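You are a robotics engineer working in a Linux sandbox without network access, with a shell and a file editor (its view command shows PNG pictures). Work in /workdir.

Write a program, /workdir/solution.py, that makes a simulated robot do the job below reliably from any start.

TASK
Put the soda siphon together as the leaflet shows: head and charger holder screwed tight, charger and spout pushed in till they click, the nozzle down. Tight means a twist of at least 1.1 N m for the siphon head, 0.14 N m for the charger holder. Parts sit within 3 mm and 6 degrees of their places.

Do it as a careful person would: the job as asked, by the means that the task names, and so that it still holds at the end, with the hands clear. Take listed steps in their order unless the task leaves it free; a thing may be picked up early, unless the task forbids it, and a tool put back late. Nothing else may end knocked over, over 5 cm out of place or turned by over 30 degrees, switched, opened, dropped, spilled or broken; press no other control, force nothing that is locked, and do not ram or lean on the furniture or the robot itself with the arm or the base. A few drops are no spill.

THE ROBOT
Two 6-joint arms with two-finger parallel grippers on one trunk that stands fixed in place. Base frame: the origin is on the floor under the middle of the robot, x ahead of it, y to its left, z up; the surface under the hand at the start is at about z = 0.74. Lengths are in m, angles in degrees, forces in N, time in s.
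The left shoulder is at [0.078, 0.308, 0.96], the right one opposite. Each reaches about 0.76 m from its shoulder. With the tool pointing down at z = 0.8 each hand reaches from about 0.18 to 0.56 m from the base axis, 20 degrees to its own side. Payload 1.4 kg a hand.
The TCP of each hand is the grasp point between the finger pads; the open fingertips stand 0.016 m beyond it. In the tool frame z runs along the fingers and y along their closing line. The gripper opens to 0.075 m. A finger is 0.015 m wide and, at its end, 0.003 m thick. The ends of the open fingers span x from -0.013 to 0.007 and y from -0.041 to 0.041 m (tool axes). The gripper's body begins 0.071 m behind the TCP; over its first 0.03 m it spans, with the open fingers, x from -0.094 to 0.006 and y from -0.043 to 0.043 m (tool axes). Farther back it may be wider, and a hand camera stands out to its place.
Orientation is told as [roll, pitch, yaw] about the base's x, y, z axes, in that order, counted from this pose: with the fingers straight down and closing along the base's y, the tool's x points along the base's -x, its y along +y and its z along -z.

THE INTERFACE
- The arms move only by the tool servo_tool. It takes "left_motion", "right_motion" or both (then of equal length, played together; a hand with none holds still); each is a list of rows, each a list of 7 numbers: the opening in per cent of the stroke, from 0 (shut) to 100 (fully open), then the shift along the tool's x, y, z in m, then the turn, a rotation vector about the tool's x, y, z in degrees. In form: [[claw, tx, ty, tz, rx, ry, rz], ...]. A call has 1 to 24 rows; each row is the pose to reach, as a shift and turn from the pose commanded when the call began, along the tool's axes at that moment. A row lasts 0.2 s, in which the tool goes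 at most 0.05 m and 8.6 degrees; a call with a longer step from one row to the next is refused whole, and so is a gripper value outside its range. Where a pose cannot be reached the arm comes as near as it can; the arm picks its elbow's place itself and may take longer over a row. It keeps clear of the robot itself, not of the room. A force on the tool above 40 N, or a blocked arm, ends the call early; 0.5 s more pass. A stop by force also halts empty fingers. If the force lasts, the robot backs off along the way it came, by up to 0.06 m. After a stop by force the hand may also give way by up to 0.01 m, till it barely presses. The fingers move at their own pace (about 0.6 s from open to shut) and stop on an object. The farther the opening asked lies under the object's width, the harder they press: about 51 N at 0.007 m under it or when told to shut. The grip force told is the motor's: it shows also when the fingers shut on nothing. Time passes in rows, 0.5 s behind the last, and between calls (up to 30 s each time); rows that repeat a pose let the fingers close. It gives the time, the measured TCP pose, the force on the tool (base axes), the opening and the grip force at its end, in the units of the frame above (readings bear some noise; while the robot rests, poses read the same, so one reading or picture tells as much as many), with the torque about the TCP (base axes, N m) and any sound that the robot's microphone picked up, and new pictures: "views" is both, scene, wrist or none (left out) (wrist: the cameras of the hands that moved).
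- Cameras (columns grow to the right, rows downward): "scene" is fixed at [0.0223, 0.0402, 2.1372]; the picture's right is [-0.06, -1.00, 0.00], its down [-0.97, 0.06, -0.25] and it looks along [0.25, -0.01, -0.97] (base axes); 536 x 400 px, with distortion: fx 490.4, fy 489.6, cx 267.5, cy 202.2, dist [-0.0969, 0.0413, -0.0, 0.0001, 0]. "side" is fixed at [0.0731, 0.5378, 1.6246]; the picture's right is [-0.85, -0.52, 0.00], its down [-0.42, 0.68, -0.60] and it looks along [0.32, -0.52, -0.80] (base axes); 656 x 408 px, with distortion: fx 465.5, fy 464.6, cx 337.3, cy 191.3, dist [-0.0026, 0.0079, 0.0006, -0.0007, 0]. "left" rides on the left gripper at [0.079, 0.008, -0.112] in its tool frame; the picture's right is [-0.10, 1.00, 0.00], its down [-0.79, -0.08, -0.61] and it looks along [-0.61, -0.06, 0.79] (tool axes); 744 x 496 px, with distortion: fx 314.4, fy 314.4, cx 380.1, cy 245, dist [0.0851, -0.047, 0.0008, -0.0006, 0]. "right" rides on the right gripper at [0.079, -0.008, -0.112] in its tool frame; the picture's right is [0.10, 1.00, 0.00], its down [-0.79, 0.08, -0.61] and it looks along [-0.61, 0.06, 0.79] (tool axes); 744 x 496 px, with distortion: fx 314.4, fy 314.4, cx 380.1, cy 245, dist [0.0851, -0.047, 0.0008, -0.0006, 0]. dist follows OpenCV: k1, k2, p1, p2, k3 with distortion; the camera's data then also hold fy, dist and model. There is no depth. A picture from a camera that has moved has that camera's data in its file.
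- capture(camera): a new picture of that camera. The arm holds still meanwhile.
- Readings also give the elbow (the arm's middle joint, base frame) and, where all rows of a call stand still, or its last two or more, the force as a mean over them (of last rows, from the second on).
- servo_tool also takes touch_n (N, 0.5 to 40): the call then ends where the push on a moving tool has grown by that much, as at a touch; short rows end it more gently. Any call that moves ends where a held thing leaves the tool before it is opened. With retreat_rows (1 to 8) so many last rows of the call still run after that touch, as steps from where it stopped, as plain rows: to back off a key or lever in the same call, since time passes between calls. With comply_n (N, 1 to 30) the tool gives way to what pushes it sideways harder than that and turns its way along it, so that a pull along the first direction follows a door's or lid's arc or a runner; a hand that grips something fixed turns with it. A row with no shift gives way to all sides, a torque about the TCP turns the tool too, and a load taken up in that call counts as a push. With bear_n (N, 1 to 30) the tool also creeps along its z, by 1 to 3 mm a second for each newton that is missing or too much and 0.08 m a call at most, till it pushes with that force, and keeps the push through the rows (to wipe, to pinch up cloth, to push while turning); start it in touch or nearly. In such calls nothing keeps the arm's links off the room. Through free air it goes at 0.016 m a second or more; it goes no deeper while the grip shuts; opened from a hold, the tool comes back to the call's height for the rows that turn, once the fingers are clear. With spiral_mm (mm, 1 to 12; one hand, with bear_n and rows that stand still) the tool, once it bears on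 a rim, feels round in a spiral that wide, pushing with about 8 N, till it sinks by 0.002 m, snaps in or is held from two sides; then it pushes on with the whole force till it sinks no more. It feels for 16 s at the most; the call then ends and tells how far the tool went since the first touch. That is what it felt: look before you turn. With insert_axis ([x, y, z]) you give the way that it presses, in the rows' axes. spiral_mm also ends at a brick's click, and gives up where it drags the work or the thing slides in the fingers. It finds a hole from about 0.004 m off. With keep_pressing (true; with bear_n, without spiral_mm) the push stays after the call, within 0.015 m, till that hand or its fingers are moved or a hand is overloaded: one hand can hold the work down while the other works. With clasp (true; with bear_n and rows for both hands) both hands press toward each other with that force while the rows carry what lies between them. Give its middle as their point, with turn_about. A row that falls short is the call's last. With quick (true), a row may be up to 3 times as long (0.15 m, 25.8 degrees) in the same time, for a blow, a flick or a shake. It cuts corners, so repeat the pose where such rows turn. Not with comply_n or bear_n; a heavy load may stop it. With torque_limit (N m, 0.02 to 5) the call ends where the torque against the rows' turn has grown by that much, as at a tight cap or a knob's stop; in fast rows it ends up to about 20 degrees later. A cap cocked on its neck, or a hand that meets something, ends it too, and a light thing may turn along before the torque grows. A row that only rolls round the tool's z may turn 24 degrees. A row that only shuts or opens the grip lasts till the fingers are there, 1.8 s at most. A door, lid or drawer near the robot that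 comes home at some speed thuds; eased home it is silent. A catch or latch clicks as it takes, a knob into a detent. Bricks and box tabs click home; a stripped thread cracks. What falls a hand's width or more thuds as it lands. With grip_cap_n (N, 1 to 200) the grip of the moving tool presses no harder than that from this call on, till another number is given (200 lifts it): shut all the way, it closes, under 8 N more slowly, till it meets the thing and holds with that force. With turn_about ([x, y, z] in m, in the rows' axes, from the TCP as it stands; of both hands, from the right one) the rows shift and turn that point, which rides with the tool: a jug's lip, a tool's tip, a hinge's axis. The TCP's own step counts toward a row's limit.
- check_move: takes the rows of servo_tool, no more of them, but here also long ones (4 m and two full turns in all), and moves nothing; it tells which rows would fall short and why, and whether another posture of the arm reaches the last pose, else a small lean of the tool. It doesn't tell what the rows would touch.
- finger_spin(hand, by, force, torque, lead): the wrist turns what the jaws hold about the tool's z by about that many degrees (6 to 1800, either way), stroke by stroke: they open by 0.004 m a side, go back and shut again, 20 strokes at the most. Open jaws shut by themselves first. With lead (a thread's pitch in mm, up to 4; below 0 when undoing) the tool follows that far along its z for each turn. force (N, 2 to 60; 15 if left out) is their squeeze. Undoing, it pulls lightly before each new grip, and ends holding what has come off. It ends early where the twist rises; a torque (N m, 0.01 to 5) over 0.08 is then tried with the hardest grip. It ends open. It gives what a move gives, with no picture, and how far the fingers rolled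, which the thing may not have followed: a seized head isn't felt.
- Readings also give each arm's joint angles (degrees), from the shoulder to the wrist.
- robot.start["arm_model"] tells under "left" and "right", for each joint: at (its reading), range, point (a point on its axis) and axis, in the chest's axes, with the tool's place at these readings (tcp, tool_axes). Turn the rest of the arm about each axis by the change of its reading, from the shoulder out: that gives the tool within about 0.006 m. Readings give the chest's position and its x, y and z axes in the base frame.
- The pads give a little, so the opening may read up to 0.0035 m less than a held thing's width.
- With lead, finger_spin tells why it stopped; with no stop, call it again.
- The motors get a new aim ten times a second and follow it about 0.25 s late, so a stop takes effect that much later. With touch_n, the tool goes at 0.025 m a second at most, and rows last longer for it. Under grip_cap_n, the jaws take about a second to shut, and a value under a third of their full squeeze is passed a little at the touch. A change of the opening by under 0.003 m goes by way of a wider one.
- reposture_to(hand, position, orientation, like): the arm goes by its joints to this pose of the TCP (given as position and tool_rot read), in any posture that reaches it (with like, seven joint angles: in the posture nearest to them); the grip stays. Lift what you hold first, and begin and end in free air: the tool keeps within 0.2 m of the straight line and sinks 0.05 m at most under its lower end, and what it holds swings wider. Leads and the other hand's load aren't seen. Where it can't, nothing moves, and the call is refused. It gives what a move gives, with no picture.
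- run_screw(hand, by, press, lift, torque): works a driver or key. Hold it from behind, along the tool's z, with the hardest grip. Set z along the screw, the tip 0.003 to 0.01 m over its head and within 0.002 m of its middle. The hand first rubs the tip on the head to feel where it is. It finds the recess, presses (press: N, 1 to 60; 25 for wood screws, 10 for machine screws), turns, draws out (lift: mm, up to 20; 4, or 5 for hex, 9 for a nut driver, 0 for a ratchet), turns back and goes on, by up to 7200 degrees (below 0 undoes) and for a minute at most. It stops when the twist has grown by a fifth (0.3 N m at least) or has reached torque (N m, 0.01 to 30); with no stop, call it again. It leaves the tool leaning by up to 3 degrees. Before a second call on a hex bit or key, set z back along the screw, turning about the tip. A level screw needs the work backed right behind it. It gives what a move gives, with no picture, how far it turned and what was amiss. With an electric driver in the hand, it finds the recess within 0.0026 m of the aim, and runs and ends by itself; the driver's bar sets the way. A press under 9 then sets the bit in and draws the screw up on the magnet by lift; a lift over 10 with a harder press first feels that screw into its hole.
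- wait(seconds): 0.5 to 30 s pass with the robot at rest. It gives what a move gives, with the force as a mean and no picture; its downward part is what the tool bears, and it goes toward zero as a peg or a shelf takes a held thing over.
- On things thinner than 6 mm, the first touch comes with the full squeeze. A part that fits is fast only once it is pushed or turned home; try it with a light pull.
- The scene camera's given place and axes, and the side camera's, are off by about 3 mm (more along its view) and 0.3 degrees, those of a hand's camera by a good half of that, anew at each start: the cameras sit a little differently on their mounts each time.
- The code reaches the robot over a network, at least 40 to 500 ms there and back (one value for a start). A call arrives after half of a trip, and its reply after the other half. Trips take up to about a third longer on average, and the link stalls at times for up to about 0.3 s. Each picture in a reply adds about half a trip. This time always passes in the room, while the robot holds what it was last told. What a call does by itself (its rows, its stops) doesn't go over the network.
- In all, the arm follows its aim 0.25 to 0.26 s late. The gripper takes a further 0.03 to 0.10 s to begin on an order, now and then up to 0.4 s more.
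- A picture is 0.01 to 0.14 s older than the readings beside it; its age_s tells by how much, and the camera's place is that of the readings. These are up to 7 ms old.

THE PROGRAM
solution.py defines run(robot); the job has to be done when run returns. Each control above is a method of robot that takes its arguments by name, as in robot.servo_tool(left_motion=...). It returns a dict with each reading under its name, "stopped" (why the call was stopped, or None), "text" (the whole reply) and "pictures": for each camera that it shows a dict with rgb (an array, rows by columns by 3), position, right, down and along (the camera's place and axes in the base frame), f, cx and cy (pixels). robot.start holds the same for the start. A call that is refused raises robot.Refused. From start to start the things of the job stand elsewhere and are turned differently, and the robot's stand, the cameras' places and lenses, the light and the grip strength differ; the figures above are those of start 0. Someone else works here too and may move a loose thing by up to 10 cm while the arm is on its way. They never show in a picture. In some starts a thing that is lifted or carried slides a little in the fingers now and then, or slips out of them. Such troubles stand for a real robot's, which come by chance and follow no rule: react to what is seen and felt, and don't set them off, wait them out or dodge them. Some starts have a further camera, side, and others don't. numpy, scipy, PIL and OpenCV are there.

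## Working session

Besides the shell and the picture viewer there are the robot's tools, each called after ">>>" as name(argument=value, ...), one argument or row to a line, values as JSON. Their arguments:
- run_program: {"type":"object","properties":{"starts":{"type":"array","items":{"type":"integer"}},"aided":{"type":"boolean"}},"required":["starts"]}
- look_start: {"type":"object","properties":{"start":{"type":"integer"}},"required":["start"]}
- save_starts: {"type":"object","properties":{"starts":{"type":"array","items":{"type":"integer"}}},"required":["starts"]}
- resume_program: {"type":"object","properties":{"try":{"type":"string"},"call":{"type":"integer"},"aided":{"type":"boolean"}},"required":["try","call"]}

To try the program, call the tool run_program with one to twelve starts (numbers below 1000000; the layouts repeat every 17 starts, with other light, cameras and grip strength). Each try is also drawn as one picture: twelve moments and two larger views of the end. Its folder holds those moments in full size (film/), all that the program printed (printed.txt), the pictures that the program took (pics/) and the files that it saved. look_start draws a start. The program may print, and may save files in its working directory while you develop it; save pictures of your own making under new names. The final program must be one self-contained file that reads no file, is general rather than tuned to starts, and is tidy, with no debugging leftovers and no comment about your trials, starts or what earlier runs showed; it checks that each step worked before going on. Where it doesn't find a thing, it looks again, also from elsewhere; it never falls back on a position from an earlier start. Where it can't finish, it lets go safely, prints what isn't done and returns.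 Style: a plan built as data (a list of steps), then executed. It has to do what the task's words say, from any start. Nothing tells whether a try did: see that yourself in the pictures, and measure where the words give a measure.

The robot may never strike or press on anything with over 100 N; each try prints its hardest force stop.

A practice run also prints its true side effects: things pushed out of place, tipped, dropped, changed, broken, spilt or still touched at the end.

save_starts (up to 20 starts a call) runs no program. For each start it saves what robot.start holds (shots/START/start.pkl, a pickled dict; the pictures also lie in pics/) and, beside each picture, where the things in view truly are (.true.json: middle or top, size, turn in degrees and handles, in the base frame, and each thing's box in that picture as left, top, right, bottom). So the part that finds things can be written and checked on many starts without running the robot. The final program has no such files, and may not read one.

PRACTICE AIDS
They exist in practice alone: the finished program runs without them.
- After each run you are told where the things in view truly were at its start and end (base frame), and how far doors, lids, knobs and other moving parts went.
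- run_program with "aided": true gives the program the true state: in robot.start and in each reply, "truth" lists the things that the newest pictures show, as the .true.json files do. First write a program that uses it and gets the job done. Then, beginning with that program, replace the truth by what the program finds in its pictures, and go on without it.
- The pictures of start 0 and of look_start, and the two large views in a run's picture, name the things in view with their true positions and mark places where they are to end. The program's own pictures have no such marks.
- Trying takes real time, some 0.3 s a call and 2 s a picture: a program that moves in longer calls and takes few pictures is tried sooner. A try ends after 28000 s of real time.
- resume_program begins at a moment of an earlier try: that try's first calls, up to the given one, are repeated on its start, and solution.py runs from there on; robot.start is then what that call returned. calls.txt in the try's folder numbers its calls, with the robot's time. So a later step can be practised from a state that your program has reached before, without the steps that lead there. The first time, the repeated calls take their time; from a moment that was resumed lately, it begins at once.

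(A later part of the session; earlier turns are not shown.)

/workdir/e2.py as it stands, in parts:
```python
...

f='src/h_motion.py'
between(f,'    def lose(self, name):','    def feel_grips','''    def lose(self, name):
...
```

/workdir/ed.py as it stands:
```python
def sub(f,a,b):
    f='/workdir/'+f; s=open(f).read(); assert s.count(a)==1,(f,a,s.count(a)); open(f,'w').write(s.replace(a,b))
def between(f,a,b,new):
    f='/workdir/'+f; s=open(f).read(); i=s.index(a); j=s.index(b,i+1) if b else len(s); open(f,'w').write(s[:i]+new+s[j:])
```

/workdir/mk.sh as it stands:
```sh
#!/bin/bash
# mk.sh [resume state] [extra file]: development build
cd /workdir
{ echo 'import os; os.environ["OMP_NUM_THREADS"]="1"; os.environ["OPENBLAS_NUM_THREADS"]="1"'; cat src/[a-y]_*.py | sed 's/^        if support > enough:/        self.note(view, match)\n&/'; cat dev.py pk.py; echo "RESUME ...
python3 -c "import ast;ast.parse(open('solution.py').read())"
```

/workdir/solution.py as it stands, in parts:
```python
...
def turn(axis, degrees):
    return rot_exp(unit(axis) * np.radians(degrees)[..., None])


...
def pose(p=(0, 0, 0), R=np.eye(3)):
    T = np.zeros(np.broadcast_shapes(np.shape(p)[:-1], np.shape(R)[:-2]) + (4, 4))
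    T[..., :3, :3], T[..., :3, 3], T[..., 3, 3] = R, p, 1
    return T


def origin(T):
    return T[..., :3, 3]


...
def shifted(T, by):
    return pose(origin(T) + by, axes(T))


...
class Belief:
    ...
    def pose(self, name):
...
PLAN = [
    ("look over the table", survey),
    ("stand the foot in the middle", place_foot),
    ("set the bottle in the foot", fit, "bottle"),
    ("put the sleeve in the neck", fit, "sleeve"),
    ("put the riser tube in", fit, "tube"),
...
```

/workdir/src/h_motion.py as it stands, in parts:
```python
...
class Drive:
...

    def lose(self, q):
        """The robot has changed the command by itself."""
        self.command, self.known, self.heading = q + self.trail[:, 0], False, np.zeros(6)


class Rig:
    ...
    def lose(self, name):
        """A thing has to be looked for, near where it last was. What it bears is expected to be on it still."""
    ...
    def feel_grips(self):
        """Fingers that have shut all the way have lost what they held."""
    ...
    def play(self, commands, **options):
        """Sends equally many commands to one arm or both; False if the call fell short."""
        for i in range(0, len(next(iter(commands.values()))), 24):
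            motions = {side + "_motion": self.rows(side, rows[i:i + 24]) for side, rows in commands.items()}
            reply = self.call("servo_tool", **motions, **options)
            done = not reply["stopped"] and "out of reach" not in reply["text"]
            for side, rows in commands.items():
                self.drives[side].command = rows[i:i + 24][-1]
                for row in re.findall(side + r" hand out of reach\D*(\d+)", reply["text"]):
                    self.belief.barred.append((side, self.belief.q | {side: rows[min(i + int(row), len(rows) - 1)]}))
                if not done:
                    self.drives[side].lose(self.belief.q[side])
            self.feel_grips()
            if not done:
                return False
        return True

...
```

```bash
cd /workdir; cp -r src bak/src_pre_halt; cat > e6.py <<'EOF'
from ed import sub
sub('src/h_motion.py','''    def lose(self, q):
        """The robot has changed the command by itself."""
        self.command, self.known, self.heading = q + self.trail[:, 0], False, np.zeros(6)
''','''    def lose(self, command):
        """The robot has changed the command by itself, to about this one."""
        self.command, self.known, self.heading = command, False, np.zeros(6)
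''')
sub('src/h_motion.py','''                if not done:
                    self.drives[side].lose(self.belief.q[side])
            self.feel_grips()
''','''            for side, drive in self.drives.items():
                if reply["stopped"] or (side in commands and not done):
                    drive.lose(self.belief.q[side] + drive.trail[:, 0] * (side in commands))
            self.feel_grips()
''')
sub('src/h_motion.py','''"""Sends equally many commands to one arm or both; False if the call fell short."""''','''"""Sends equally many commands to one arm or both; False if the call fell short. A stop halts both arms."""''')
EOF
PYTHONPATH=. python3 e6.py; grep -n "\.lose(" src/*.py; cat dev.py pk.py; cat t69.py
```

```text
src/h_motion.py:103:                self.lose(name)
src/h_motion.py:144:                    drive.lose(self.belief.q[side] + drive.trail[:, 0] * (side in commands))
src/j_job.py:109:            rig.lose(name)
src/j_job.py:152:                rig.lose(name)
src/j_job.py:165:            rig.lose(name)
src/j_job.py:266:        rig.lose(name)
src/j_job.py:405:                rig.lose("foot")
src/j_job.py:413:            rig.lose(name)


# ================================================================ development wrapper
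import os, pickle, time, traceback
np.set_printoptions(precision=1, suppress=True, linewidth=200)
cv2.setNumThreads(1)
TRUE = {'siphon foot': 'foot', 'siphon bottle': 'bottle', 'neck sleeve': 'sleeve', 'riser tube': 'tube', 'head gasket': 'gasket',
        'siphon head': 'head', 'siphon spout': 'spout', 'soda charger': 'charger', 'charger holder': 'holder', 'drying block': 'block'}
DEV = dict(calls=0, truth={}, notes=[], rig=None, log=None, keep=True)


def L(*a):
    if DEV['log'] is None: DEV['log'] = open('log.txt', 'a')
    print(*a, file=DEV['log'], flush=True)


def _call(self, name, **kw):
    reply = _call0(self, name, **kw)
    DEV['calls'] += 1
    for t in reply.get('truth') or []:
        if t['name'] in TRUE: DEV['truth'][TRUE[t['name']]] = t
    if name != 'capture':
        with open('calls.pkl', 'ab') as f: pickle.dump((DEV['calls'], name, kw, {k: v for k, v in reply.items() if k != 'pictures'}, dict(self.belief.q)), f)
        sides = [s for s in SIDES if s + '_motion' in kw or kw.get('hand') == s] or SIDES
        opts = {k: v for k, v in kw.items() if not k.endswith('_motion')}
        extra = [l for l in reply['text'].split('\n') if not l.startswith(('clock', 'left_', 'right_', 'chest', 'left joints', 'right joints'))]
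        L(f" #{DEV['calls']} {reply['clock']:.0f}s {name[:5]}", *[f"{s[0]} n{len(kw.get(s + '_motion', []))} p{origin(self.belief.pose(s)) * 1000} F{np.array(reply.get(s + '_mean force', reply[s + '_force']))} T{np.round(reply[s + '_ft_torque'], 2).tolist()} w{self.widths[s] * 1000:.1f}/{reply[s + '_grip_force']:.0f}" for s in sides],
          opts or '', reply['stopped'] or '', ' '.join(extra)[:400])
    return reply


_call0, Rig.call = Rig.call, _call


def _go(self, side, goal, *a, **kw):
    reply = _go0(self, side, goal, *a, **kw)
    t = twist_to(goal, self.belief.pose(side))
    L(f"   go miss {t[:3] * 1000} {np.degrees(norm(t[3:])):.1f}deg")
    return reply


_go0, Rig.go = Rig.go, _go


def _trim(self, side, goal, mm, point=(0, 0, 0), *a, **kw):
    c = DEV['calls']
    r = _trim0(self, side, goal, mm, point, *a, **kw)
    off, angle = self.miss(side, goal, point)
    L(f"   trim {r} in {DEV['calls'] - c} miss {off} {angle:.1f}deg")
    return r


_trim0, Rig.trim = Rig.trim, _trim


def _note(self, view, m):
    DEV['notes'].append((m.name, m.support, norm(m.z), m.outline.uv.copy() if len(m.outline.points) else None))


Eyes.note = _note


def _look(rig, side, *sought):
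    DEV['notes'].clear()
    pic0 = rig.picture
    keep = []
    rig.picture = lambda s: keep.append(pic0(s)) or keep[-1]
    before = rig.belief.copy()
    try: result = _look0(rig, side, *sought)
    finally: del rig.picture
    seen = DEV['seen']
    im = cv2.resize(keep[0]['rgb'][..., ::-1], None, fx=2, fy=2)
    for n, s, z, uv in DEV['notes']:
        if uv is not None:
            for u in uv: cv2.circle(im, tuple(np.round(2 * u + .5).astype(int).tolist()), 1, (0, 255, 0) if seen.get(n, True) else (0, 0, 255), -1)
    cv2.imwrite(f"v{DEV['calls']:03d}.jpg", im, [cv2.IMWRITE_JPEG_QUALITY, 70])
    if DEV.get('keep'): pdump((before, dict(rig.widths), rig.eyes.grey, side, {k: v for k, v in keep[0].items() if k != 'rgb'}, cv2.imencode('.jpg', keep[0]['rgb'], [cv2.IMWRITE_JPEG_QUALITY, 97])[1]), f"v{DEV['calls']:03d}.pkl")
    L(f" #{DEV['calls']} LOOK {side[0]} {','.join(f'{n}={result[n]}' for n in sought)}", ' '.join(f"{n[:4]}{'+' if seen.get(n, True) else '?' if seen[n] is None else '!'}{s:.2f}/{z:.0f}" for n, s, z, _ in DEV['notes']))
    b = rig.belief
    for n in b.things():
        if b.parent[n] in SIDES and PARTS.get(n):
            base = PARTS[n].base
            line = f"     {n} in hand {origin(b.local[n]) * 1000} ax {b.local[n][:3, 2] * 57.3}"
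            if base in b.local:
                T = inverse(b.pose(base) @ PARTS[n].seat) @ b.pose(n)
                line += f" to seat {origin(T) * 1000} {degrees_between(T[:3, 2], Z):.1f}deg sd {np.sqrt(np.diag(b.doubt(n, base))) * 1000}"
                if n in DEV['truth'] and base in DEV['truth']:
                    e = (true_centre(b, n) - true_centre(b, base) - DEV['truth'][n]['centre'] + DEV['truth'][base]['centre']) * 1000
                    line += f" ERR {e} tilt {degrees_between(b.pose(n)[:3, 2], Z):.0f}/{DEV['truth'][n]['tilt']}"
            L(line)
    return result


def _track_all(self, *a, **kw):
    DEV['seen'] = _track_all0(self, *a, **kw)
    return DEV['seen']


_track_all0, Eyes.track_all = Eyes.track_all, _track_all


def _wind(rig, name, thread, degrees):
    r = _wind0(rig, name, thread, degrees)
    t = DEV['truth'].get(name)
    L(f"   WIND {name} plan {degrees:.0f} went {r[0]:.0f} twist {r[1]:.2f} friction {rig.drives[WORKER].trail[5, 1] * 10:.2f} short {off_seat(rig.belief, name)[0]:.1f}", (t['yaw'], t['foot_top_z'][0], t['tilt']) if t else '')
    return r


_wind0, wind = wind, _wind


def _push(rig, side, name, goal, *a):
    c = DEV['calls']
    try: return _push0(rig, side, name, goal, *a)
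    finally:
        b = rig.belief; T = inverse(b.pose(PARTS[name].base) @ PARTS[name].seat) @ b.pose(name)
        L(f"   PUSH {name} calls {DEV['calls'] - c} miss {rig.miss(side, goal, origin(b.local[name]))[0]} to seat {origin(T) * 1000}")


_push0, push = push, _push


def _take(rig, name, c):
    if c.grip: L(f"   TAKE {name} {c.side} cost {c.cost:.1f} grip {c.grip.at} tilt {degrees_between(c.grasp[:3, 2], -Z):.0f} up {c.grasp[2, 0]:.1f}")
    return _take0(rig, name, c)


_take0, take = take, _take
_look0, look = look, _look


def true_centre(b, n):
    return apply(b.pose(n), np.array({'head': (19.5e-3, 12.8e-3, .034), 'spout': (-.0155, 0, -.0095)}.get(n, SHAPES[n].centre)))


def dump(rig):
    b = rig.belief
    for n in b.things():
        if n == 'leaflet': continue
        t = DEV['truth'].get(n)
        if b.parent[n] or n == 'foot':
            L(f"    {n} on {b.parent[n]} {origin(b.local[n]) * 1000} tilt {degrees_between(b.local[n][:3, 2], Z):.1f} yaw {np.degrees(np.arctan2(*b.pose(n)[1::-1, 0])):.0f}",
              f"true {t['centre']} z{t['foot_top_z']} tilt {t['tilt']} yaw {t['yaw']}" if t else '')


def save(rig, tag, i):
    state = {k: v for k, v in vars(rig).items() if k not in ('robot', 'reply')}
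    pdump((state, DEV['calls'], DEV['truth'], i), f'state{tag}.pkl')


def restore(robot, path):
    state, DEV['calls'], DEV['truth'], i = pload(path)
    rig = Rig.__new__(Rig)
    vars(rig).update(state, robot=robot, reply=robot.start)
    known = [BODY, COLLAR] + [g for p in PARTS.values() for g in p.grips] + [t.grip for t in THREADS.values()]
    rig.grips = {s: min(known, key=lambda k: (k != g, k.at != g.at)) for s, g in rig.grips.items()}
    return rig, i


def attempt(rig, action, arguments):
    for k in range(TRIES):
        rig.belief.leeway = min(k, 5) * MM
        try:
            if k == TRIES // 2:
                tidy_up(rig)
                stand_clear(rig)
            tidy_up(rig, arguments)
            action(rig, *arguments)
            return True
        except Exception as trouble:
            if not isinstance(trouble, Trouble): L('!! CRASH', traceback.format_exc()); print('CRASH', repr(trouble))
            where = traceback.extract_tb(trouble.__traceback__)
            L(f"!! TROUBLE after call {DEV['calls']}: {trouble} <", ' '.join(f.name for f in where[1:] if f.name[0] != '_'))
            dump(rig)
            save(rig, f"{DEV['step']}_{DEV['calls']}", DEV['step'])
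            print(f"#{DEV['calls']} {trouble}")
    return False


def run(robot):
    t0 = time.time()
    rig, first = restore(robot, RESUME) if RESUME else (Rig(robot), 0)
    for i, (_, action, *arguments) in list(enumerate(PLAN))[first:]:
        L(f"== step {i} {action.__name__} {arguments} after call {DEV['calls']} real {time.time() - t0:.0f}s cpu {time.process_time():.0f}")
        DEV['step'] = i
        save(rig, i, i)
        try: ok = attempt(rig, action, arguments)
        except Exception as e:
            L(traceback.format_exc()); print('CRASH', i, action.__name__, arguments, repr(e)); dump(rig); return
        dump(rig)
        if not ok:
            L('== FAILED'); print('FAILED', i, action.__name__, arguments); return
    L(f"== end after call {DEV['calls']} real {time.time() - t0:.0f}s"); save(rig, len(PLAN), len(PLAN))


class _P(pickle.Pickler):
    def persistent_id(self, o):
        if isinstance(o, type) and globals().get(o.__name__) is o and o.__module__ == Rig.__module__: return o.__name__


class _U(pickle.Unpickler):
    def persistent_load(self, n): return globals()[n]


def pdump(o, path):
    with open(path, 'wb') as f: _P(f, 2).dump(o)


def pload(path):
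    with open(path, 'rb') as f: o = _U(f).load()
    for x in o:
        b = x.get('belief') if isinstance(x, dict) else x
        if isinstance(b, Belief) and not hasattr(b, 'barred'): b.barred = []
    return o
from lib import *
for d in sorted(glob.glob('runs/03[78]_*')+glob.glob('runs/040_*')):
    R=[state(d[5:],i) for i in range(1,16) if os.path.exists(f'{d}/state{i}.pkl')]
    print(d[5:].ljust(13),*[' '.join(f"{np.abs(np.degrees(r.drives[s].command-r.belief.q[s])).max():.0f}" for r in R)+' |' for s in SIDES])
```

```bash
cd /workdir; cat > x11.py <<'EOF'


def fault(rig, when):
    k = int(round(abs(rig.robot.start['left_position'][0]) * 1e4)) % 4
    if (k, when) == (1, 0):
        print('FAULT spout lost')
        rig.lose("spout")
        rig.missing["spout"] = (pose(origin(rig.belief.pose("leaflet")) - 0.18 * X), {})
    if (k, when) == (2, 0):
        print('FAULT spout flipped')
        rig.belief.local["spout"] = rig.belief.local["spout"] @ pose(R=turn(X, 180))
    if (k, when) == (3, 1):
        print('FAULT holder lost')
        rig.lose("holder")
        rig.missing["holder"] = (shifted(rig.missing["holder"][0], 0.07 * Y), {})


PLAN[11:11] = [("", fault, 1)]
PLAN[9:9] = [("", fault, 0)]
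EOF
./mk.sh "" x11.py; tail -25 solution.py | head -5
```

```text
    with open(path, 'rb') as f: o = _U(f).load()
    for x in o:
        b = x.get('belief') if isinstance(x, dict) else x
        if isinstance(b, Belief) and not hasattr(b, 'barred'): b.barred = []
    return o
```

>>> run_program(
  starts=[206,207,208,209,210,211,212,213,214,216,217,218],
  aided=true,
)

```text
start 206: the program ran to its end; ended at 1329 s after 637 calls; force stops 0; side effects: none; picture: runs/043_start206/film.png
truly, at the start (base frame, m): siphon foot middle [0.394, 0.05, 0.751], turned 170.0 degrees; siphon bottle middle [0.31, -0.058, 0.822], turned -79.0 degrees; neck sleeve middle [0.278, -0.142, 0.768], turned 81.0 degrees; riser tube middle [0.257, -0.264, 0.75], turned -25.0 degrees; head gasket middle [0.334, 0.186, 0.743], turned 144.0 degrees; siphon head middle [0.577, -0.432, 0.774], turned -59.0 degrees; siphon spout middle [0.447, -0.257, 0.778], turned -60.0 degrees; soda charger middle [0.433, -0.103, 0.772], turned -167.0 degrees; charger holder middle [0.365, -0.344, 0.777], turned -28.0 degrees; garnish tin middle [0.245, -0.64, 0.752], turned -90.0 degrees; gin flask middle [0.175, -0.724, 0.751], turned -86.0 degrees; syrup flask middle [0.315, -0.726, 0.751], turned -93.0 degrees; drying block middle [0.42, -0.215, 0.76], turned -60.0 degrees; gold strainer lid middle [0.365, 0.38, 0.764], turned -90.0 degrees; blue pizza box inner wall middle [0.245, -0.834, 0.741], turned to 0.0 degrees (shut 90.0, open 0.0); ice block middle [0.26, 0.42, 0.757], turned -96.0 degrees
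truly, at the end (base frame, m): siphon foot middle [0.319, -0.041, 0.751], turned -91.0 degrees; siphon bottle middle [0.32, -0.041, 0.827], turned -132.0 degrees; neck sleeve middle [0.32, -0.041, 0.888], turned -110.0 degrees; riser tube middle [0.32, -0.041, 0.851], turned 156.0 degrees; head gasket middle [0.319, -0.041, 0.924], turned 153.0 degrees; siphon head middle [0.343, -0.039, 0.932], turned -28.0 degrees; siphon spout middle [0.296, -0.084, 0.933], turned -28.0 degrees; charger holder middle [0.365, -0.066, 0.977], turned 141.0 degrees; ice block middle [0.26, 0.42, 0.757], turned -96.0 degrees; gold strainer lid middle [0.365, 0.38, 0.764], turned -90.0 degrees; gold shaker tin middle [0.365, 0.485, 0.795], turned -90.0 degrees; ice block middle [0.26, 0.48, 0.757], turned -82.0 degrees; ice dish middle [0.26, 0.45, 0.744], turned -90.0 degrees; gold shaker cap middle [0.46, 0.38, 0.751], turned -90.0 degrees; drying block middle [0.425, -0.208, 0.76], turned -58.0 degrees; garnish tin middle [0.245, -0.64, 0.752], turned -90.0 degrees
truly, parts that move: blue pizza box inner wall turns from 90 (shut) to 0 (open) degrees: 0 at the start, 0 to 0 on the way, 0 at the end
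FAULT spout flipped
#416 the fingers did not close on the spout

start 207: the program ran to its end; ended at 1022 s after 484 calls; force stops 0; side effects: none; picture: runs/043_start207/film.png
truly, at the start (base frame, m): siphon foot middle [0.407, -0.029, 0.751], turned 4.0 degrees; siphon bottle middle [0.268, 0.033, 0.822], turned 55.0 degrees; neck sleeve middle [0.371, 0.107, 0.768], turned 118.0 degrees; riser tube middle [0.223, -0.098, 0.75], turned -41.0 degrees; head gasket middle [0.342, 0.198, 0.743], turned 116.0 degrees; siphon head middle [0.353, -0.268, 0.774], turned -84.0 degrees; siphon spout middle [0.238, -0.321, 0.778], turned -83.0 degrees; soda charger middle [0.441, -0.341, 0.772], turned 72.0 degrees; charger holder middle [0.441, -0.143, 0.777], turned -25.0 degrees; drying block middle [0.23, -0.272, 0.76], turned -83.0 degrees; leaflet middle [0.594, -0.07, 0.873], turned -90.0 degrees; gold strainer lid middle [0.315, 0.43, 0.764], turned -90.0 degrees; gold shaker cap middle [0.41, 0.43, 0.751], turned -90.0 degrees
truly, at the end (base frame, m): siphon foot middle [0.339, -0.104, 0.751], turned -50.0 degrees; siphon bottle middle [0.339, -0.104, 0.827], turned -155.0 degrees; neck sleeve middle [0.339, -0.104, 0.888], turned -34.0 degrees; riser tube middle [0.338, -0.104, 0.851], turned -11.0 degrees; siphon head middle [0.362, -0.108, 0.932], turned -41.0 degrees; siphon spout middle [0.186, -0.299, 0.778], turned -88.0 degrees; soda charger middle [0.441, -0.341, 0.772], turned 72.0 degrees; charger holder middle [0.441, -0.143, 0.777], turned -25.0 degrees; leaflet middle [0.598, -0.071, 0.873], turned -91.0 degrees; drying block middle [0.195, -0.257, 0.76], turned -105.0 degrees; garnish tin middle [0.195,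 -0.59, 0.752], turned -90.0 degrees; syrup flask middle [0.265, -0.676, 0.751], turned -93.0 degrees; gin flask middle [0.125, -0.674, 0.751], turned -86.0 degrees
FAULT spout flipped
#377 the fingers did not close on the spout
#398 no hand can put the spout in another place
#409 no hand can put the spout in another place
#419 no hand can put the spout in another place
#429 no hand can put the spout in another place
#441 no hand can put the spout in another place
#451 no hand can put the spout in another place
#461 no hand can put the spout in another place
#471 no hand can put the spout in another place
#484 no hand can put the spout in another place
FAILED 10 fit ['spout']

start 208: the program ran to its end; ended at 972 s after 507 calls; force stops 0; side effects: none; picture: runs/043_start208/film.png
truly, at the start (base frame, m): siphon foot middle [0.364, -0.025, 0.751], turned -167.0 degrees; siphon bottle middle [0.482, 0.119, 0.822], turned 11.0 degrees; neck sleeve middle [0.265, -0.057, 0.768], turned 164.0 degrees; riser tube middle [0.513, -0.473, 0.75], turned -177.0 degrees; head gasket middle [0.276, 0.126, 0.743], turned -23.0 degrees; siphon head middle [0.46, -0.204, 0.774], turned -73.0 degrees; siphon spout middle [0.351, -0.302, 0.778], turned -90.0 degrees; soda charger middle [0.347, -0.11, 0.772], turned 10.0 degrees; charger holder middle [0.232, -0.269, 0.777], turned -88.0 degrees; drying block middle [0.349, -0.252, 0.76], turned -90.0 degrees; gold strainer lid middle [0.365, 0.38, 0.764], turned -90.0 degrees; leaflet middle [0.644, -0.12, 0.873], turned -90.0 degrees; ice block middle [0.26, 0.42, 0.757], turned -96.0 degrees; gold shaker cap middle [0.46, 0.38, 0.751], turned -90.0 degrees
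truly, at the end (base frame, m): siphon foot middle [0.325, -0.032, 0.751], turned 154.0 degrees; siphon bottle middle [0.296, 0.224, 0.77], turned 143.0 degrees; neck sleeve middle [0.332, 0.273, 0.769], turned 143.0 degrees; riser tube middle [0.311, 0.243, 0.767], turned -36.0 degrees; head gasket middle [0.355, 0.302, 0.769], turned -46.0 degrees; siphon head middle [0.355, 0.311, 0.793], turned 143.0 degrees; siphon spout middle [0.385, -0.348, 0.746], turned 13.0 degrees; soda charger middle [0.347, -0.11, 0.772], turned 10.0 degrees; charger holder middle [0.232, -0.269, 0.777], turned -88.0 degrees; drying block middle [0.232, -0.116, 0.76], turned -143.0 degrees; leaflet middle [0.644, -0.12, 0.873], turned -90.0 degrees; garnish tin middle [0.245, -0.64, 0.752], turned -90.0 degrees; gold strainer lid middle [0.363, 0.388, 0.764], turned -89.0 degrees
#408 the spout does not line up with its place
#432 the bottle is not where it was
#435 the bottle is not where it was
#443 the fingers did not close on the bottle
#451 the fingers did not close on the bottle
#471 the fingers did not close on the bottle
#479 the fingers did not close on the bottle
#487 the fingers did not close on the bottle
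#496 the fingers did not close on the bottle
#507 the fingers did not close on the bottle
FAILED 10 fit ['spout']

start 209: the program ran to its end; ended at 1388 s after 671 calls; force stops 0; side effects: none; picture: runs/043_start209/film.png
truly, at the start (base frame, m): siphon foot middle [0.409, 0.031, 0.751], turned -72.0 degrees; siphon bottle middle [0.534, 0.123, 0.822], turned 100.0 degrees; neck sleeve middle [0.36, -0.153, 0.768], turned -111.0 degrees; riser tube middle [0.274, -0.19, 0.75], turned -162.0 degrees; head gasket middle [0.29, 0.146, 0.743], turned -115.0 degrees; siphon head middle [0.277, -0.017, 0.774], turned 13.0 degrees; siphon spout middle [0.342, -0.32, 0.778], turned -90.0 degrees; soda charger middle [0.306, -0.136, 0.772], turned 157.0 degrees; charger holder middle [0.258, -0.379, 0.777], turned 77.0 degrees; drying block middle [0.34, -0.27, 0.76], turned -90.0 degrees; leaflet middle [0.638, -0.19, 0.873], turned -93.0 degrees; garnish tin middle [0.245, -0.59, 0.752], turned -90.0 degrees; gold strainer lid middle [0.365, 0.43, 0.764], turned -90.0 degrees
truly, at the end (base frame, m): siphon foot middle [0.378, -0.063, 0.751], turned -162.0 degrees; siphon bottle middle [0.378, -0.064, 0.827], turned -8.0 degrees; neck sleeve middle [0.378, -0.064, 0.888], turned 167.0 degrees; riser tube middle [0.378, -0.064, 0.851], turned 8.0 degrees; head gasket middle [0.378, -0.064, 0.924], turned 128.0 degrees; siphon head middle [0.402, -0.061, 0.932], turned -28.0 degrees; siphon spout middle [0.355, -0.107, 0.933], turned -28.0 degrees; soda charger middle [0.424, -0.088, 0.977], turned 162.0 degrees; charger holder middle [0.424, -0.088, 0.977], turned -151.0 degrees; ice block middle [0.26, 0.47, 0.757], turned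 -96.0 degrees; drying block middle [0.336, -0.267, 0.76], turned -93.0 degrees; gold strainer lid middle [0.365, 0.43, 0.764], turned -90.0 degrees; ice dish middle [0.26, 0.5, 0.744], turned -90.0 degrees; gold shaker tin middle [0.365, 0.535, 0.795], turned -90.0 degrees; ice block middle [0.26, 0.53, 0.757], turned -82.0 degrees; gold shaker cap middle [0.46, 0.43, 0.751], turned -90.0 degrees
truly, parts that move: blue pizza box inner wall turns from 90 (shut) to 0 (open) degrees: 0 at the start, 0 to 0 on the way, 0 at the end; blue pizza box wall top turns from 90 (shut) to 0 (open) degrees: -0 at the start, -0 to -0 on the way, -0 at the end
#30 the foot has slipped out of the fingers
#49 the foot has slipped out of the fingers
FAULT spout flipped
#400 the fingers did not close on the spout

start 210: the program ran to its end; ended at 1254 s after 642 calls; force stops 0; side effects: none; picture: runs/043_start210/film.png
truly, at the start (base frame, m): siphon foot middle [0.455, 0.031, 0.751], turned 145.0 degrees; siphon bottle middle [0.417, 0.171, 0.822], turned 57.0 degrees; neck sleeve middle [0.276, 0.137, 0.768], turned -176.0 degrees; riser tube middle [0.282, -0.057, 0.75], turned 32.0 degrees; head gasket middle [0.476, 0.332, 0.743], turned -158.0 degrees; siphon head middle [0.345, -0.35, 0.774], turned -166.0 degrees; siphon spout middle [0.432, -0.193, 0.778], turned -80.0 degrees; soda charger middle [0.494, -0.27, 0.772], turned 72.0 degrees; charger holder middle [0.504, -0.117, 0.777], turned 13.0 degrees; drying block middle [0.421, -0.145, 0.76], turned -80.0 degrees; leaflet middle [0.64, 0.007, 0.873], turned -89.0 degrees; gold strainer lid middle [0.365, 0.48, 0.764], turned -90.0 degrees; gold shaker cap middle [0.46, 0.48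, 0.751], turned -90.0 degrees; ice block middle [0.26, 0.52, 0.757], turned -96.0 degrees
truly, at the end (base frame, m): siphon foot middle [0.333, -0.023, 0.751], turned -23.0 degrees; siphon bottle middle [0.332, -0.024, 0.827], turned -134.0 degrees; neck sleeve middle [0.332, -0.025, 0.888], turned 64.0 degrees; riser tube middle [0.332, -0.024, 0.851], turned -146.0 degrees; head gasket middle [0.332, -0.024, 0.924], turned -101.0 degrees; siphon head middle [0.356, -0.021, 0.932], turned -25.0 degrees; siphon spout middle [0.311, -0.069, 0.933], turned -25.0 degrees; soda charger middle [0.38, -0.047, 0.977], turned 8.0 degrees; charger holder middle [0.379, -0.047, 0.977], turned 5.0 degrees; gold strainer lid middle [0.365, 0.48, 0.764], turned -90.0 degrees; ice block middle [0.26, 0.52, 0.757], turned -96.0 degrees; garnish tin middle [0.245, -0.54, 0.752], turned -90.0 degrees; ice dish middle [0.26, 0.55, 0.744], turned -90.0 degrees; gold shaker tin middle [0.365, 0.585, 0.795], turned -90.0 degrees; ice block middle [0.26, 0.58, 0.757], turned -82.0 degrees; gold shaker cap middle [0.46, 0.48, 0.751], turned -90.0 degrees
#22 the foot has moved
FAULT holder lost

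start 211: the program ran to its end; ended at 1308 s after 654 calls; force stops 0; side effects: none; picture: runs/043_start211/film.png
truly, at the start (base frame, m): siphon foot middle [0.49, 0.238, 0.751], turned 0.0 degrees; siphon bottle middle [0.423, 0.108, 0.822], turned 120.0 degrees; neck sleeve middle [0.236, 0.137, 0.768], turned -34.0 degrees; riser tube middle [0.283, -0.057, 0.75], turned -145.0 degrees; head gasket middle [0.25, 0.032, 0.743], turned -14.0 degrees; siphon head middle [0.39, -0.007, 0.774], turned 91.0 degrees; siphon spout middle [0.342, -0.27, 0.778], turned -90.0 degrees; soda charger middle [0.416, -0.138, 0.772], turned -41.0 degrees; charger holder middle [0.254, -0.191, 0.777], turned -71.0 degrees; drying block middle [0.34, -0.22, 0.76], turned -90.0 degrees; gold strainer lid middle [0.365, 0.48, 0.764], turned -90.0 degrees; gold shaker cap middle [0.46, 0.48, 0.751], turned -90.0 degrees; ice block middle [0.26, 0.52, 0.757], turned -96.0 degrees; ice dish middle [0.26, 0.55, 0.744], turned -90.0 degrees; gold shaker tin middle [0.365, 0.585, 0.795], turned -90.0 degrees; leaflet middle [0.644, -0.02, 0.873], turned -90.0 degrees
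truly, at the end (base frame, m): siphon foot middle [0.271, -0.069, 0.751], turned -176.0 degrees; siphon bottle middle [0.27, -0.069, 0.827], turned 66.0 degrees; neck sleeve middle [0.269, -0.069, 0.888], turned -20.0 degrees; riser tube middle [0.269, -0.069, 0.851], turned 177.0 degrees; head gasket middle [0.269, -0.069, 0.924], turned -77.0 degrees; siphon head middle [0.294, -0.07, 0.932], turned -36.0 degrees; siphon spout middle [0.241, -0.109, 0.933], turned -36.0 degrees; soda charger middle [0.313, -0.1, 0.977], turned -65.0 degrees; charger holder middle [0.312, -0.1, 0.977], turned -111.0 degrees; drying block middle [0.343, -0.218, 0.76], turned -93.0 degrees; gold strainer lid middle [0.365, 0.48, 0.764], turned -90.0 degrees; ice block middle [0.26, 0.52, 0.757], turned -96.0 degrees; garnish tin middle [0.245, -0.54, 0.752], turned -90.0 degrees; ice dish middle [0.26, 0.55, 0.744], turned -90.0 degrees; gold shaker tin middle [0.365, 0.585, 0.795], turned -90.0 degrees; ice block middle [0.26, 0.58, 0.757], turned -82.0 degrees
#197 the head is not where it was
FAULT spout flipped
#422 the right hand cannot reach its goal
#437 the spout has moved
#459 the fingers did not close on the spout

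start 212: the program ran to its end; ended at 1272 s after 616 calls; force stops 0; side effects: none; picture: runs/043_start212/film.png
truly, at the start (base frame, m): siphon foot middle [0.465, -0.149, 0.751], turned -87.0 degrees; siphon bottle middle [0.495, 0.149, 0.822], turned 68.0 degrees; neck sleeve middle [0.409, 0.018, 0.768], turned -153.0 degrees; riser tube middle [0.304, -0.101, 0.75], turned 74.0 degrees; head gasket middle [0.367, 0.087, 0.743], turned 47.0 degrees; siphon head middle [0.44, -0.288, 0.774], turned 72.0 degrees; siphon spout middle [0.325, -0.382, 0.778], turned -65.0 degrees; soda charger middle [0.48, -0.413, 0.772], turned -57.0 degrees; charger holder middle [0.322, -0.212, 0.777], turned 28.0 degrees; gold shaker tin middle [0.365, 0.485, 0.795], turned -90.0 degrees; gold strainer lid middle [0.365, 0.38, 0.764], turned -90.0 degrees; ice block middle [0.26, 0.42, 0.757], turned -96.0 degrees; ice block middle [0.26, 0.48, 0.757], turned -82.0 degrees; ice dish middle [0.26, 0.45, 0.744], turned -90.0 degrees; gold shaker cap middle [0.46, 0.38, 0.751], turned -90.0 degrees; drying block middle [0.302, -0.337, 0.76], turned -65.0 degrees
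truly, at the end (base frame, m): siphon foot middle [0.325, -0.043, 0.751], turned -93.0 degrees; siphon bottle middle [0.325, -0.043, 0.827], turned -23.0 degrees; neck sleeve middle [0.326, -0.044, 0.888], turned 68.0 degrees; riser tube middle [0.325, -0.043, 0.851], turned 21.0 degrees; head gasket middle [0.326, -0.044, 0.924], turned -146.0 degrees; siphon head middle [0.348, -0.04, 0.932], turned -25.0 degrees; siphon spout middle [0.304, -0.088, 0.933], turned -25.0 degrees; soda charger middle [0.503, -0.434, 0.749], turned 93.0 degrees; charger holder middle [0.322, -0.212, 0.777], turned 28.0 degrees; drying block middle [0.302, -0.336, 0.76], turned -66.0 degrees; leaflet middle [0.644, -0.12, 0.873], turned -90.0 degrees; garnish tin middle [0.245, -0.64, 0.752], turned -90.0 degrees; gold strainer lid middle [0.365, 0.38, 0.764], turned -90.0 degrees; syrup flask middle [0.315, -0.726, 0.751], turned -93.0 degrees; gin flask middle [0.175, -0.724, 0.751], turned -86.0 degrees
#29 the foot has slipped out of the fingers
#39 the foot is not where it was
FAULT spout flipped
#434 the hand does not get to the spout
#448 no hand can put the spout in another place
#458 no hand can put the spout in another place
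#508 the charger is not where it was
#531 no hand can put the charger in another place
#544 no hand can put the charger in another place
#554 no hand can put the charger in another place
#564 no hand can put the charger in another place
#576 no hand can put the charger in another place
#586 no hand can put the charger in another place
#596 no hand can put the charger in another place
#606 no hand can put the charger in another place
#616 no hand can put the charger in another place
FAILED 11 fit ['charger']

start 213: the program ran to its end; ended at 1113 s after 590 calls; force stops 0; side effects: none; picture: runs/043_start213/film.png
truly, at the start (base frame, m): siphon foot middle [0.353, -0.092, 0.751], turned -178.0 degrees; siphon bottle middle [0.427, 0.233, 0.822], turned 85.0 degrees; neck sleeve middle [0.356, 0.059, 0.768], turned 2.0 degrees; riser tube middle [0.474, 0.074, 0.75], turned 96.0 degrees; head gasket middle [0.452, 0.011, 0.743], turned -97.0 degrees; siphon head middle [0.501, -0.13, 0.774], turned -139.0 degrees; siphon spout middle [0.392, -0.32, 0.778], turned -90.0 degrees; soda charger middle [0.494, -0.406, 0.772], turned 161.0 degrees; charger holder middle [0.327, -0.415, 0.777], turned 116.0 degrees; gin flask middle [0.225, -0.674, 0.751], turned -86.0 degrees; ice block middle [0.31, 0.47, 0.757], turned -96.0 degrees; garnish tin middle [0.295, -0.59, 0.752], turned -90.0 degrees; gold strainer lid middle [0.415, 0.43, 0.764], turned -90.0 degrees; ice dish middle [0.31, 0.5, 0.744], turned -90.0 degrees; ice block middle [0.31, 0.53, 0.757], turned -82.0 degrees; gold shaker tin middle [0.415, 0.535, 0.795], turned -90.0 degrees
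truly, at the end (base frame, m): siphon foot middle [0.314, -0.07, 0.751], turned -134.0 degrees; siphon bottle middle [0.313, -0.07, 0.827], turned -4.0 degrees; neck sleeve middle [0.313, -0.07, 0.888], turned 42.0 degrees; riser tube middle [0.314, -0.071, 0.851], turned -8.0 degrees; head gasket middle [0.314, -0.07, 0.924], turned 9.0 degrees; siphon head middle [0.337, -0.068, 0.932], turned -29.0 degrees; siphon spout middle [0.29, -0.113, 0.933], turned -29.0 degrees; soda charger middle [0.359, -0.095, 0.977], turned 130.0 degrees; charger holder middle [0.359, -0.095, 0.977], turned 103.0 degrees; drying block middle [0.391, -0.269, 0.76], turned -89.0 degrees; gold strainer lid middle [0.415, 0.43, 0.764], turned -90.0 degrees; gold shaker tin middle [0.415, 0.535, 0.795], turned -90.0 degrees; garnish tin middle [0.295, -0.59, 0.752], turned -90.0 degrees; gold shaker cap middle [0.51, 0.43, 0.751], turned -90.0 degrees; gin flask middle [0.225, -0.674, 0.751], turned -86.0 degrees; syrup flask middle [0.365, -0.676, 0.751], turned -93.0 degrees
truly, parts that move: blue pizza box inner wall turns from 90 (shut) to 0 (open) degrees: 0 at the start, 0 to 0 on the way, 0 at the end; blue pizza box left front ear turns from 90 (shut) to 0 (open) degrees: -0 at the start, -0 to -0 on the way, -0 at the end; blue pizza box wall top turns from 90 (shut) to 0 (open) degrees: -0 at the start, -0 to -0 on the way, -0 at the end
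FAULT holder lost

start 214: the program ran to its end; ended at 1699 s after 788 calls; force stops 0; side effects: none; picture: runs/043_start214/film.png
truly, at the start (base frame, m): siphon foot middle [0.361, 0.085, 0.751], turned 22.0 degrees; siphon bottle middle [0.492, 0.141, 0.822], turned 92.0 degrees; neck sleeve middle [0.396, 0.19, 0.768], turned -155.0 degrees; riser tube middle [0.495, 0.04, 0.75], turned -43.0 degrees; head gasket middle [0.44, 0.304, 0.743], turned 43.0 degrees; siphon head middle [0.47, -0.118, 0.774], turned -6.0 degrees; siphon spout middle [0.362, -0.187, 0.778], turned -63.0 degrees; soda charger middle [0.443, -0.287, 0.772], turned -155.0 degrees; charger holder middle [0.531, -0.214, 0.777], turned 125.0 degrees; garnish tin middle [0.245, -0.49, 0.752], turned -90.0 degrees; syrup flask middle [0.316, -0.575, 0.751], turned -93.0 degrees; gin flask middle [0.176, -0.574, 0.751], turned -86.0 degrees; blue pizza box inner wall middle [0.245, -0.684, 0.741], turned to 0.0 degrees (shut 90.0, open 0.0); blue pizza box wall top middle [0.245, -0.712, 0.741], turned to -0.0 degrees (shut 90.0, open 0.0); drying block middle [0.337, -0.143, 0.76], turned -63.0 degrees; leaflet middle [0.641, 0.037, 0.873], turned -90.0 degrees
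truly, at the end (base frame, m): siphon foot middle [0.328, -0.008, 0.751], turned 85.0 degrees; siphon bottle middle [0.328, -0.008, 0.827], turned -83.0 degrees; neck sleeve middle [0.327, -0.008, 0.888], turned 53.0 degrees; riser tube middle [0.328, -0.008, 0.851], turned 116.0 degrees; head gasket middle [0.328, -0.008, 0.924], turned -113.0 degrees; siphon head middle [0.352, -0.005, 0.932], turned -28.0 degrees; siphon spout middle [0.305, -0.051, 0.933], turned -28.0 degrees; soda charger middle [0.374, -0.032, 0.977], turned 139.0 degrees; charger holder middle [0.374, -0.032, 0.977], turned 49.0 degrees; garnish tin middle [0.245, -0.49, 0.752], turned -90.0 degrees; gold strainer lid middle [0.365, 0.53, 0.764], turned -90.0 degrees; drying block middle [0.342, -0.141, 0.76], turned -57.0 degrees; syrup flask middle [0.316, -0.575, 0.751], turned -93.0 degrees; ice block middle [0.26, 0.57, 0.757], turned -96.0 degrees; gin flask middle [0.176, -0.574, 0.751], turned -86.0 degrees; ice dish middle [0.26, 0.6, 0.744], turned -90.0 degrees
truly, parts that move: blue pizza box inner wall turns from 90 (shut) to 0 (open) degrees: 0 at the start, 0 to 0 on the way, 0 at the end; blue pizza box wall top turns from 90 (shut) to 0 (open) degrees: -0 at the start, -0 to -0 on the way, -0 at the end; blue pizza box left front ear turns from 90 (shut) to 0 (open) degrees: -0 at the start, -0 to -0 on the way, -0 at the end
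FAULT spout flipped
#370 the right hand cannot reach its goal
#385 no hand can put the spout in another place
#410 the hand does not get to the spout
#448 the spout did not stay where it was put

start 216: the program ran to its end; ended at 1335 s after 618 calls; force stops 0; side effects: none; picture: runs/043_start216/film.png
truly, at the start (base frame, m): siphon foot middle [0.367, 0.061, 0.751], turned 56.0 degrees; siphon bottle middle [0.322, 0.281, 0.822], turned 61.0 degrees; neck sleeve middle [0.415, 0.174, 0.768], turned 78.0 degrees; riser tube middle [0.22, -0.171, 0.75], turned 12.0 degrees; head gasket middle [0.206, 0.267, 0.743], turned 169.0 degrees; siphon head middle [0.405, -0.139, 0.774], turned 59.0 degrees; siphon spout middle [0.284, -0.182, 0.778], turned -92.0 degrees; soda charger middle [0.253, 0.006, 0.772], turned -38.0 degrees; charger holder middle [0.301, -0.309, 0.777], turned 121.0 degrees; drying block middle [0.283, -0.132, 0.76], turned -92.0 degrees; leaflet middle [0.594, 0.03, 0.873], turned -90.0 degrees
truly, at the end (base frame, m): siphon foot middle [0.342, -0.014, 0.751], turned 71.0 degrees; siphon bottle middle [0.341, -0.015, 0.827], turned 46.0 degrees; neck sleeve middle [0.341, -0.014, 0.888], turned 107.0 degrees; riser tube middle [0.341, -0.014, 0.851], turned 54.0 degrees; siphon head middle [0.365, -0.012, 0.932], turned -27.0 degrees; siphon spout middle [0.319, -0.059, 0.933], turned -27.0 degrees; soda charger middle [0.387, -0.039, 0.977], turned -92.0 degrees; charger holder middle [0.388, -0.038, 0.977], turned 95.0 degrees; garnish tin middle [0.195, -0.49, 0.752], turned -90.0 degrees; gold strainer lid middle [0.315, 0.53, 0.764], turned -90.0 degrees; syrup flask middle [0.265, -0.576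, 0.751], turned -93.0 degrees; drying block middle [0.284, -0.131, 0.76], turned -91.0 degrees; ice block middle [0.21, 0.57, 0.757], turned -96.0 degrees; gold shaker cap middle [0.41, 0.53, 0.751], turned -90.0 degrees; gin flask middle [0.125, -0.574, 0.751], turned -86.0 degrees; gold shaker tin middle [0.315, 0.635, 0.795], turned -90.0 degrees
truly, parts that move: blue pizza box inner wall turns from 90 (shut) to 0 (open) degrees: 0 at the start, 0 to 0 on the way, 0 at the end; blue pizza box wall top turns from 90 (shut) to 0 (open) degrees: -0 at the start, -0 to -0 on the way, -0 at the end
FAULT holder lost

start 217: the program ran to its end; ended at 1020 s after 547 calls; force stops 0; side effects: none; picture: runs/043_start217/film.png
truly, at the start (base frame, m): siphon foot middle [0.273, -0.053, 0.751], turned -178.0 degrees; siphon bottle middle [0.332, 0.1, 0.822], turned -17.0 degrees; neck sleeve middle [0.254, 0.093, 0.768], turned 16.0 degrees; riser tube middle [0.422, -0.013, 0.75], turned 7.0 degrees; head gasket middle [0.427, -0.11, 0.743], turned 165.0 degrees; siphon head middle [0.417, -0.4, 0.774], turned -160.0 degrees; siphon spout middle [0.327, -0.285, 0.778], turned -63.0 degrees; soda charger middle [0.2, -0.3, 0.772], turned -37.0 degrees; charger holder middle [0.185, -0.235, 0.777], turned -86.0 degrees; drying block middle [0.302, -0.241, 0.76], turned -63.0 degrees; leaflet middle [0.586, -0.058, 0.873], turned -93.0 degrees; garnish tin middle [0.195, -0.59, 0.752], turned -90.0 degrees; syrup flask middle [0.265, -0.676, 0.751], turned -93.0 degrees
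truly, at the end (base frame, m): siphon foot middle [0.298, -0.064, 0.751], turned -35.0 degrees; siphon bottle middle [0.297, -0.065, 0.827], turned -57.0 degrees; neck sleeve middle [0.297, -0.065, 0.888], turned -157.0 degrees; riser tube middle [0.297, -0.065, 0.851], turned -164.0 degrees; head gasket middle [0.296, -0.065, 0.924], turned -169.0 degrees; siphon head middle [0.321, -0.065, 0.932], turned -34.0 degrees; siphon spout middle [0.269, -0.106, 0.933], turned -34.0 degrees; soda charger middle [0.34, -0.094, 0.977], turned -151.0 degrees; charger holder middle [0.34, -0.094, 0.977], turned 84.0 degrees; gold strainer lid middle [0.315, 0.43, 0.764], turned -90.0 degrees; drying block middle [0.304, -0.241, 0.76], turned -63.0 degrees; gold shaker tin middle [0.315, 0.535, 0.795], turned -90.0 degrees; ice dish middle [0.21, 0.5, 0.744], turned -90.0 degrees; gold shaker cap middle [0.41, 0.43, 0.751], turned -90.0 degrees; garnish tin middle [0.195, -0.59, 0.752], turned -90.0 degrees; syrup flask middle [0.265, -0.676, 0.751], turned -93.0 degrees
FAULT spout lost

start 218: the program ran to its end; ended at 1470 s after 715 calls; force stops 0; side effects: none; picture: runs/043_start218/film.png
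truly, at the start (base frame, m): siphon foot middle [0.413, 0.052, 0.751], turned -97.0 degrees; siphon bottle middle [0.494, 0.183, 0.822], turned -94.0 degrees; neck sleeve middle [0.309, -0.025, 0.768], turned -124.0 degrees; riser tube middle [0.522, -0.021, 0.75], turned -19.0 degrees; head gasket middle [0.41, 0.251, 0.743], turned -179.0 degrees; siphon head middle [0.471, -0.222, 0.774], turned -165.0 degrees; siphon spout middle [0.343, -0.271, 0.778], turned -100.0 degrees; soda charger middle [0.456, -0.413, 0.772], turned -63.0 degrees; charger holder middle [0.387, -0.339, 0.777], turned 84.0 degrees; drying block middle [0.349, -0.221, 0.76], turned -100.0 degrees; leaflet middle [0.695, -0.094, 0.873], turned -90.0 degrees
truly, at the end (base frame, m): siphon foot middle [0.322, -0.057, 0.751], turned -97.0 degrees; siphon bottle middle [0.321, -0.058, 0.827], turned -95.0 degrees; neck sleeve middle [0.321, -0.058, 0.888], turned 132.0 degrees; riser tube middle [0.321, -0.058, 0.851], turned -144.0 degrees; head gasket middle [0.321, -0.058, 0.924], turned -31.0 degrees; siphon head middle [0.345, -0.057, 0.932], turned -31.0 degrees; siphon spout middle [0.296, -0.1, 0.933], turned -31.0 degrees; soda charger middle [0.366, -0.085, 0.977], turned -85.0 degrees; charger holder middle [0.366, -0.085, 0.977], turned -165.0 degrees; ice block middle [0.31, 0.47, 0.757], turned -96.0 degrees; drying block middle [0.349, -0.22, 0.76], turned -99.0 degrees; gold strainer lid middle [0.415, 0.43, 0.764], turned -90.0 degrees; ice dish middle [0.31, 0.5, 0.744], turned -90.0 degrees; ice block middle [0.31, 0.53, 0.757], turned -82.0 degrees; gold shaker tin middle [0.415, 0.535, 0.795], turned -90.0 degrees; garnish tin middle [0.295, -0.59, 0.752], turned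 -90.0 degrees
truly, parts that move: blue pizza box inner wall turns from 90 (shut) to 0 (open) degrees: 0 at the start, 0 to 0 on the way, 0 at the end; blue pizza box left front ear turns from 90 (shut) to 0 (open) degrees: -0 at the start, -0 to -0 on the way, -0 at the end; blue pizza box wall top turns from 90 (shut) to 0 (open) degrees: -0 at the start, -0 to -0 on the way, -0 at the end
#211 the head has slipped out of the fingers
FAULT spout flipped
#427 the right hand cannot reach its goal
#442 the spout is not where it was
#473 the spout is not where it was
```

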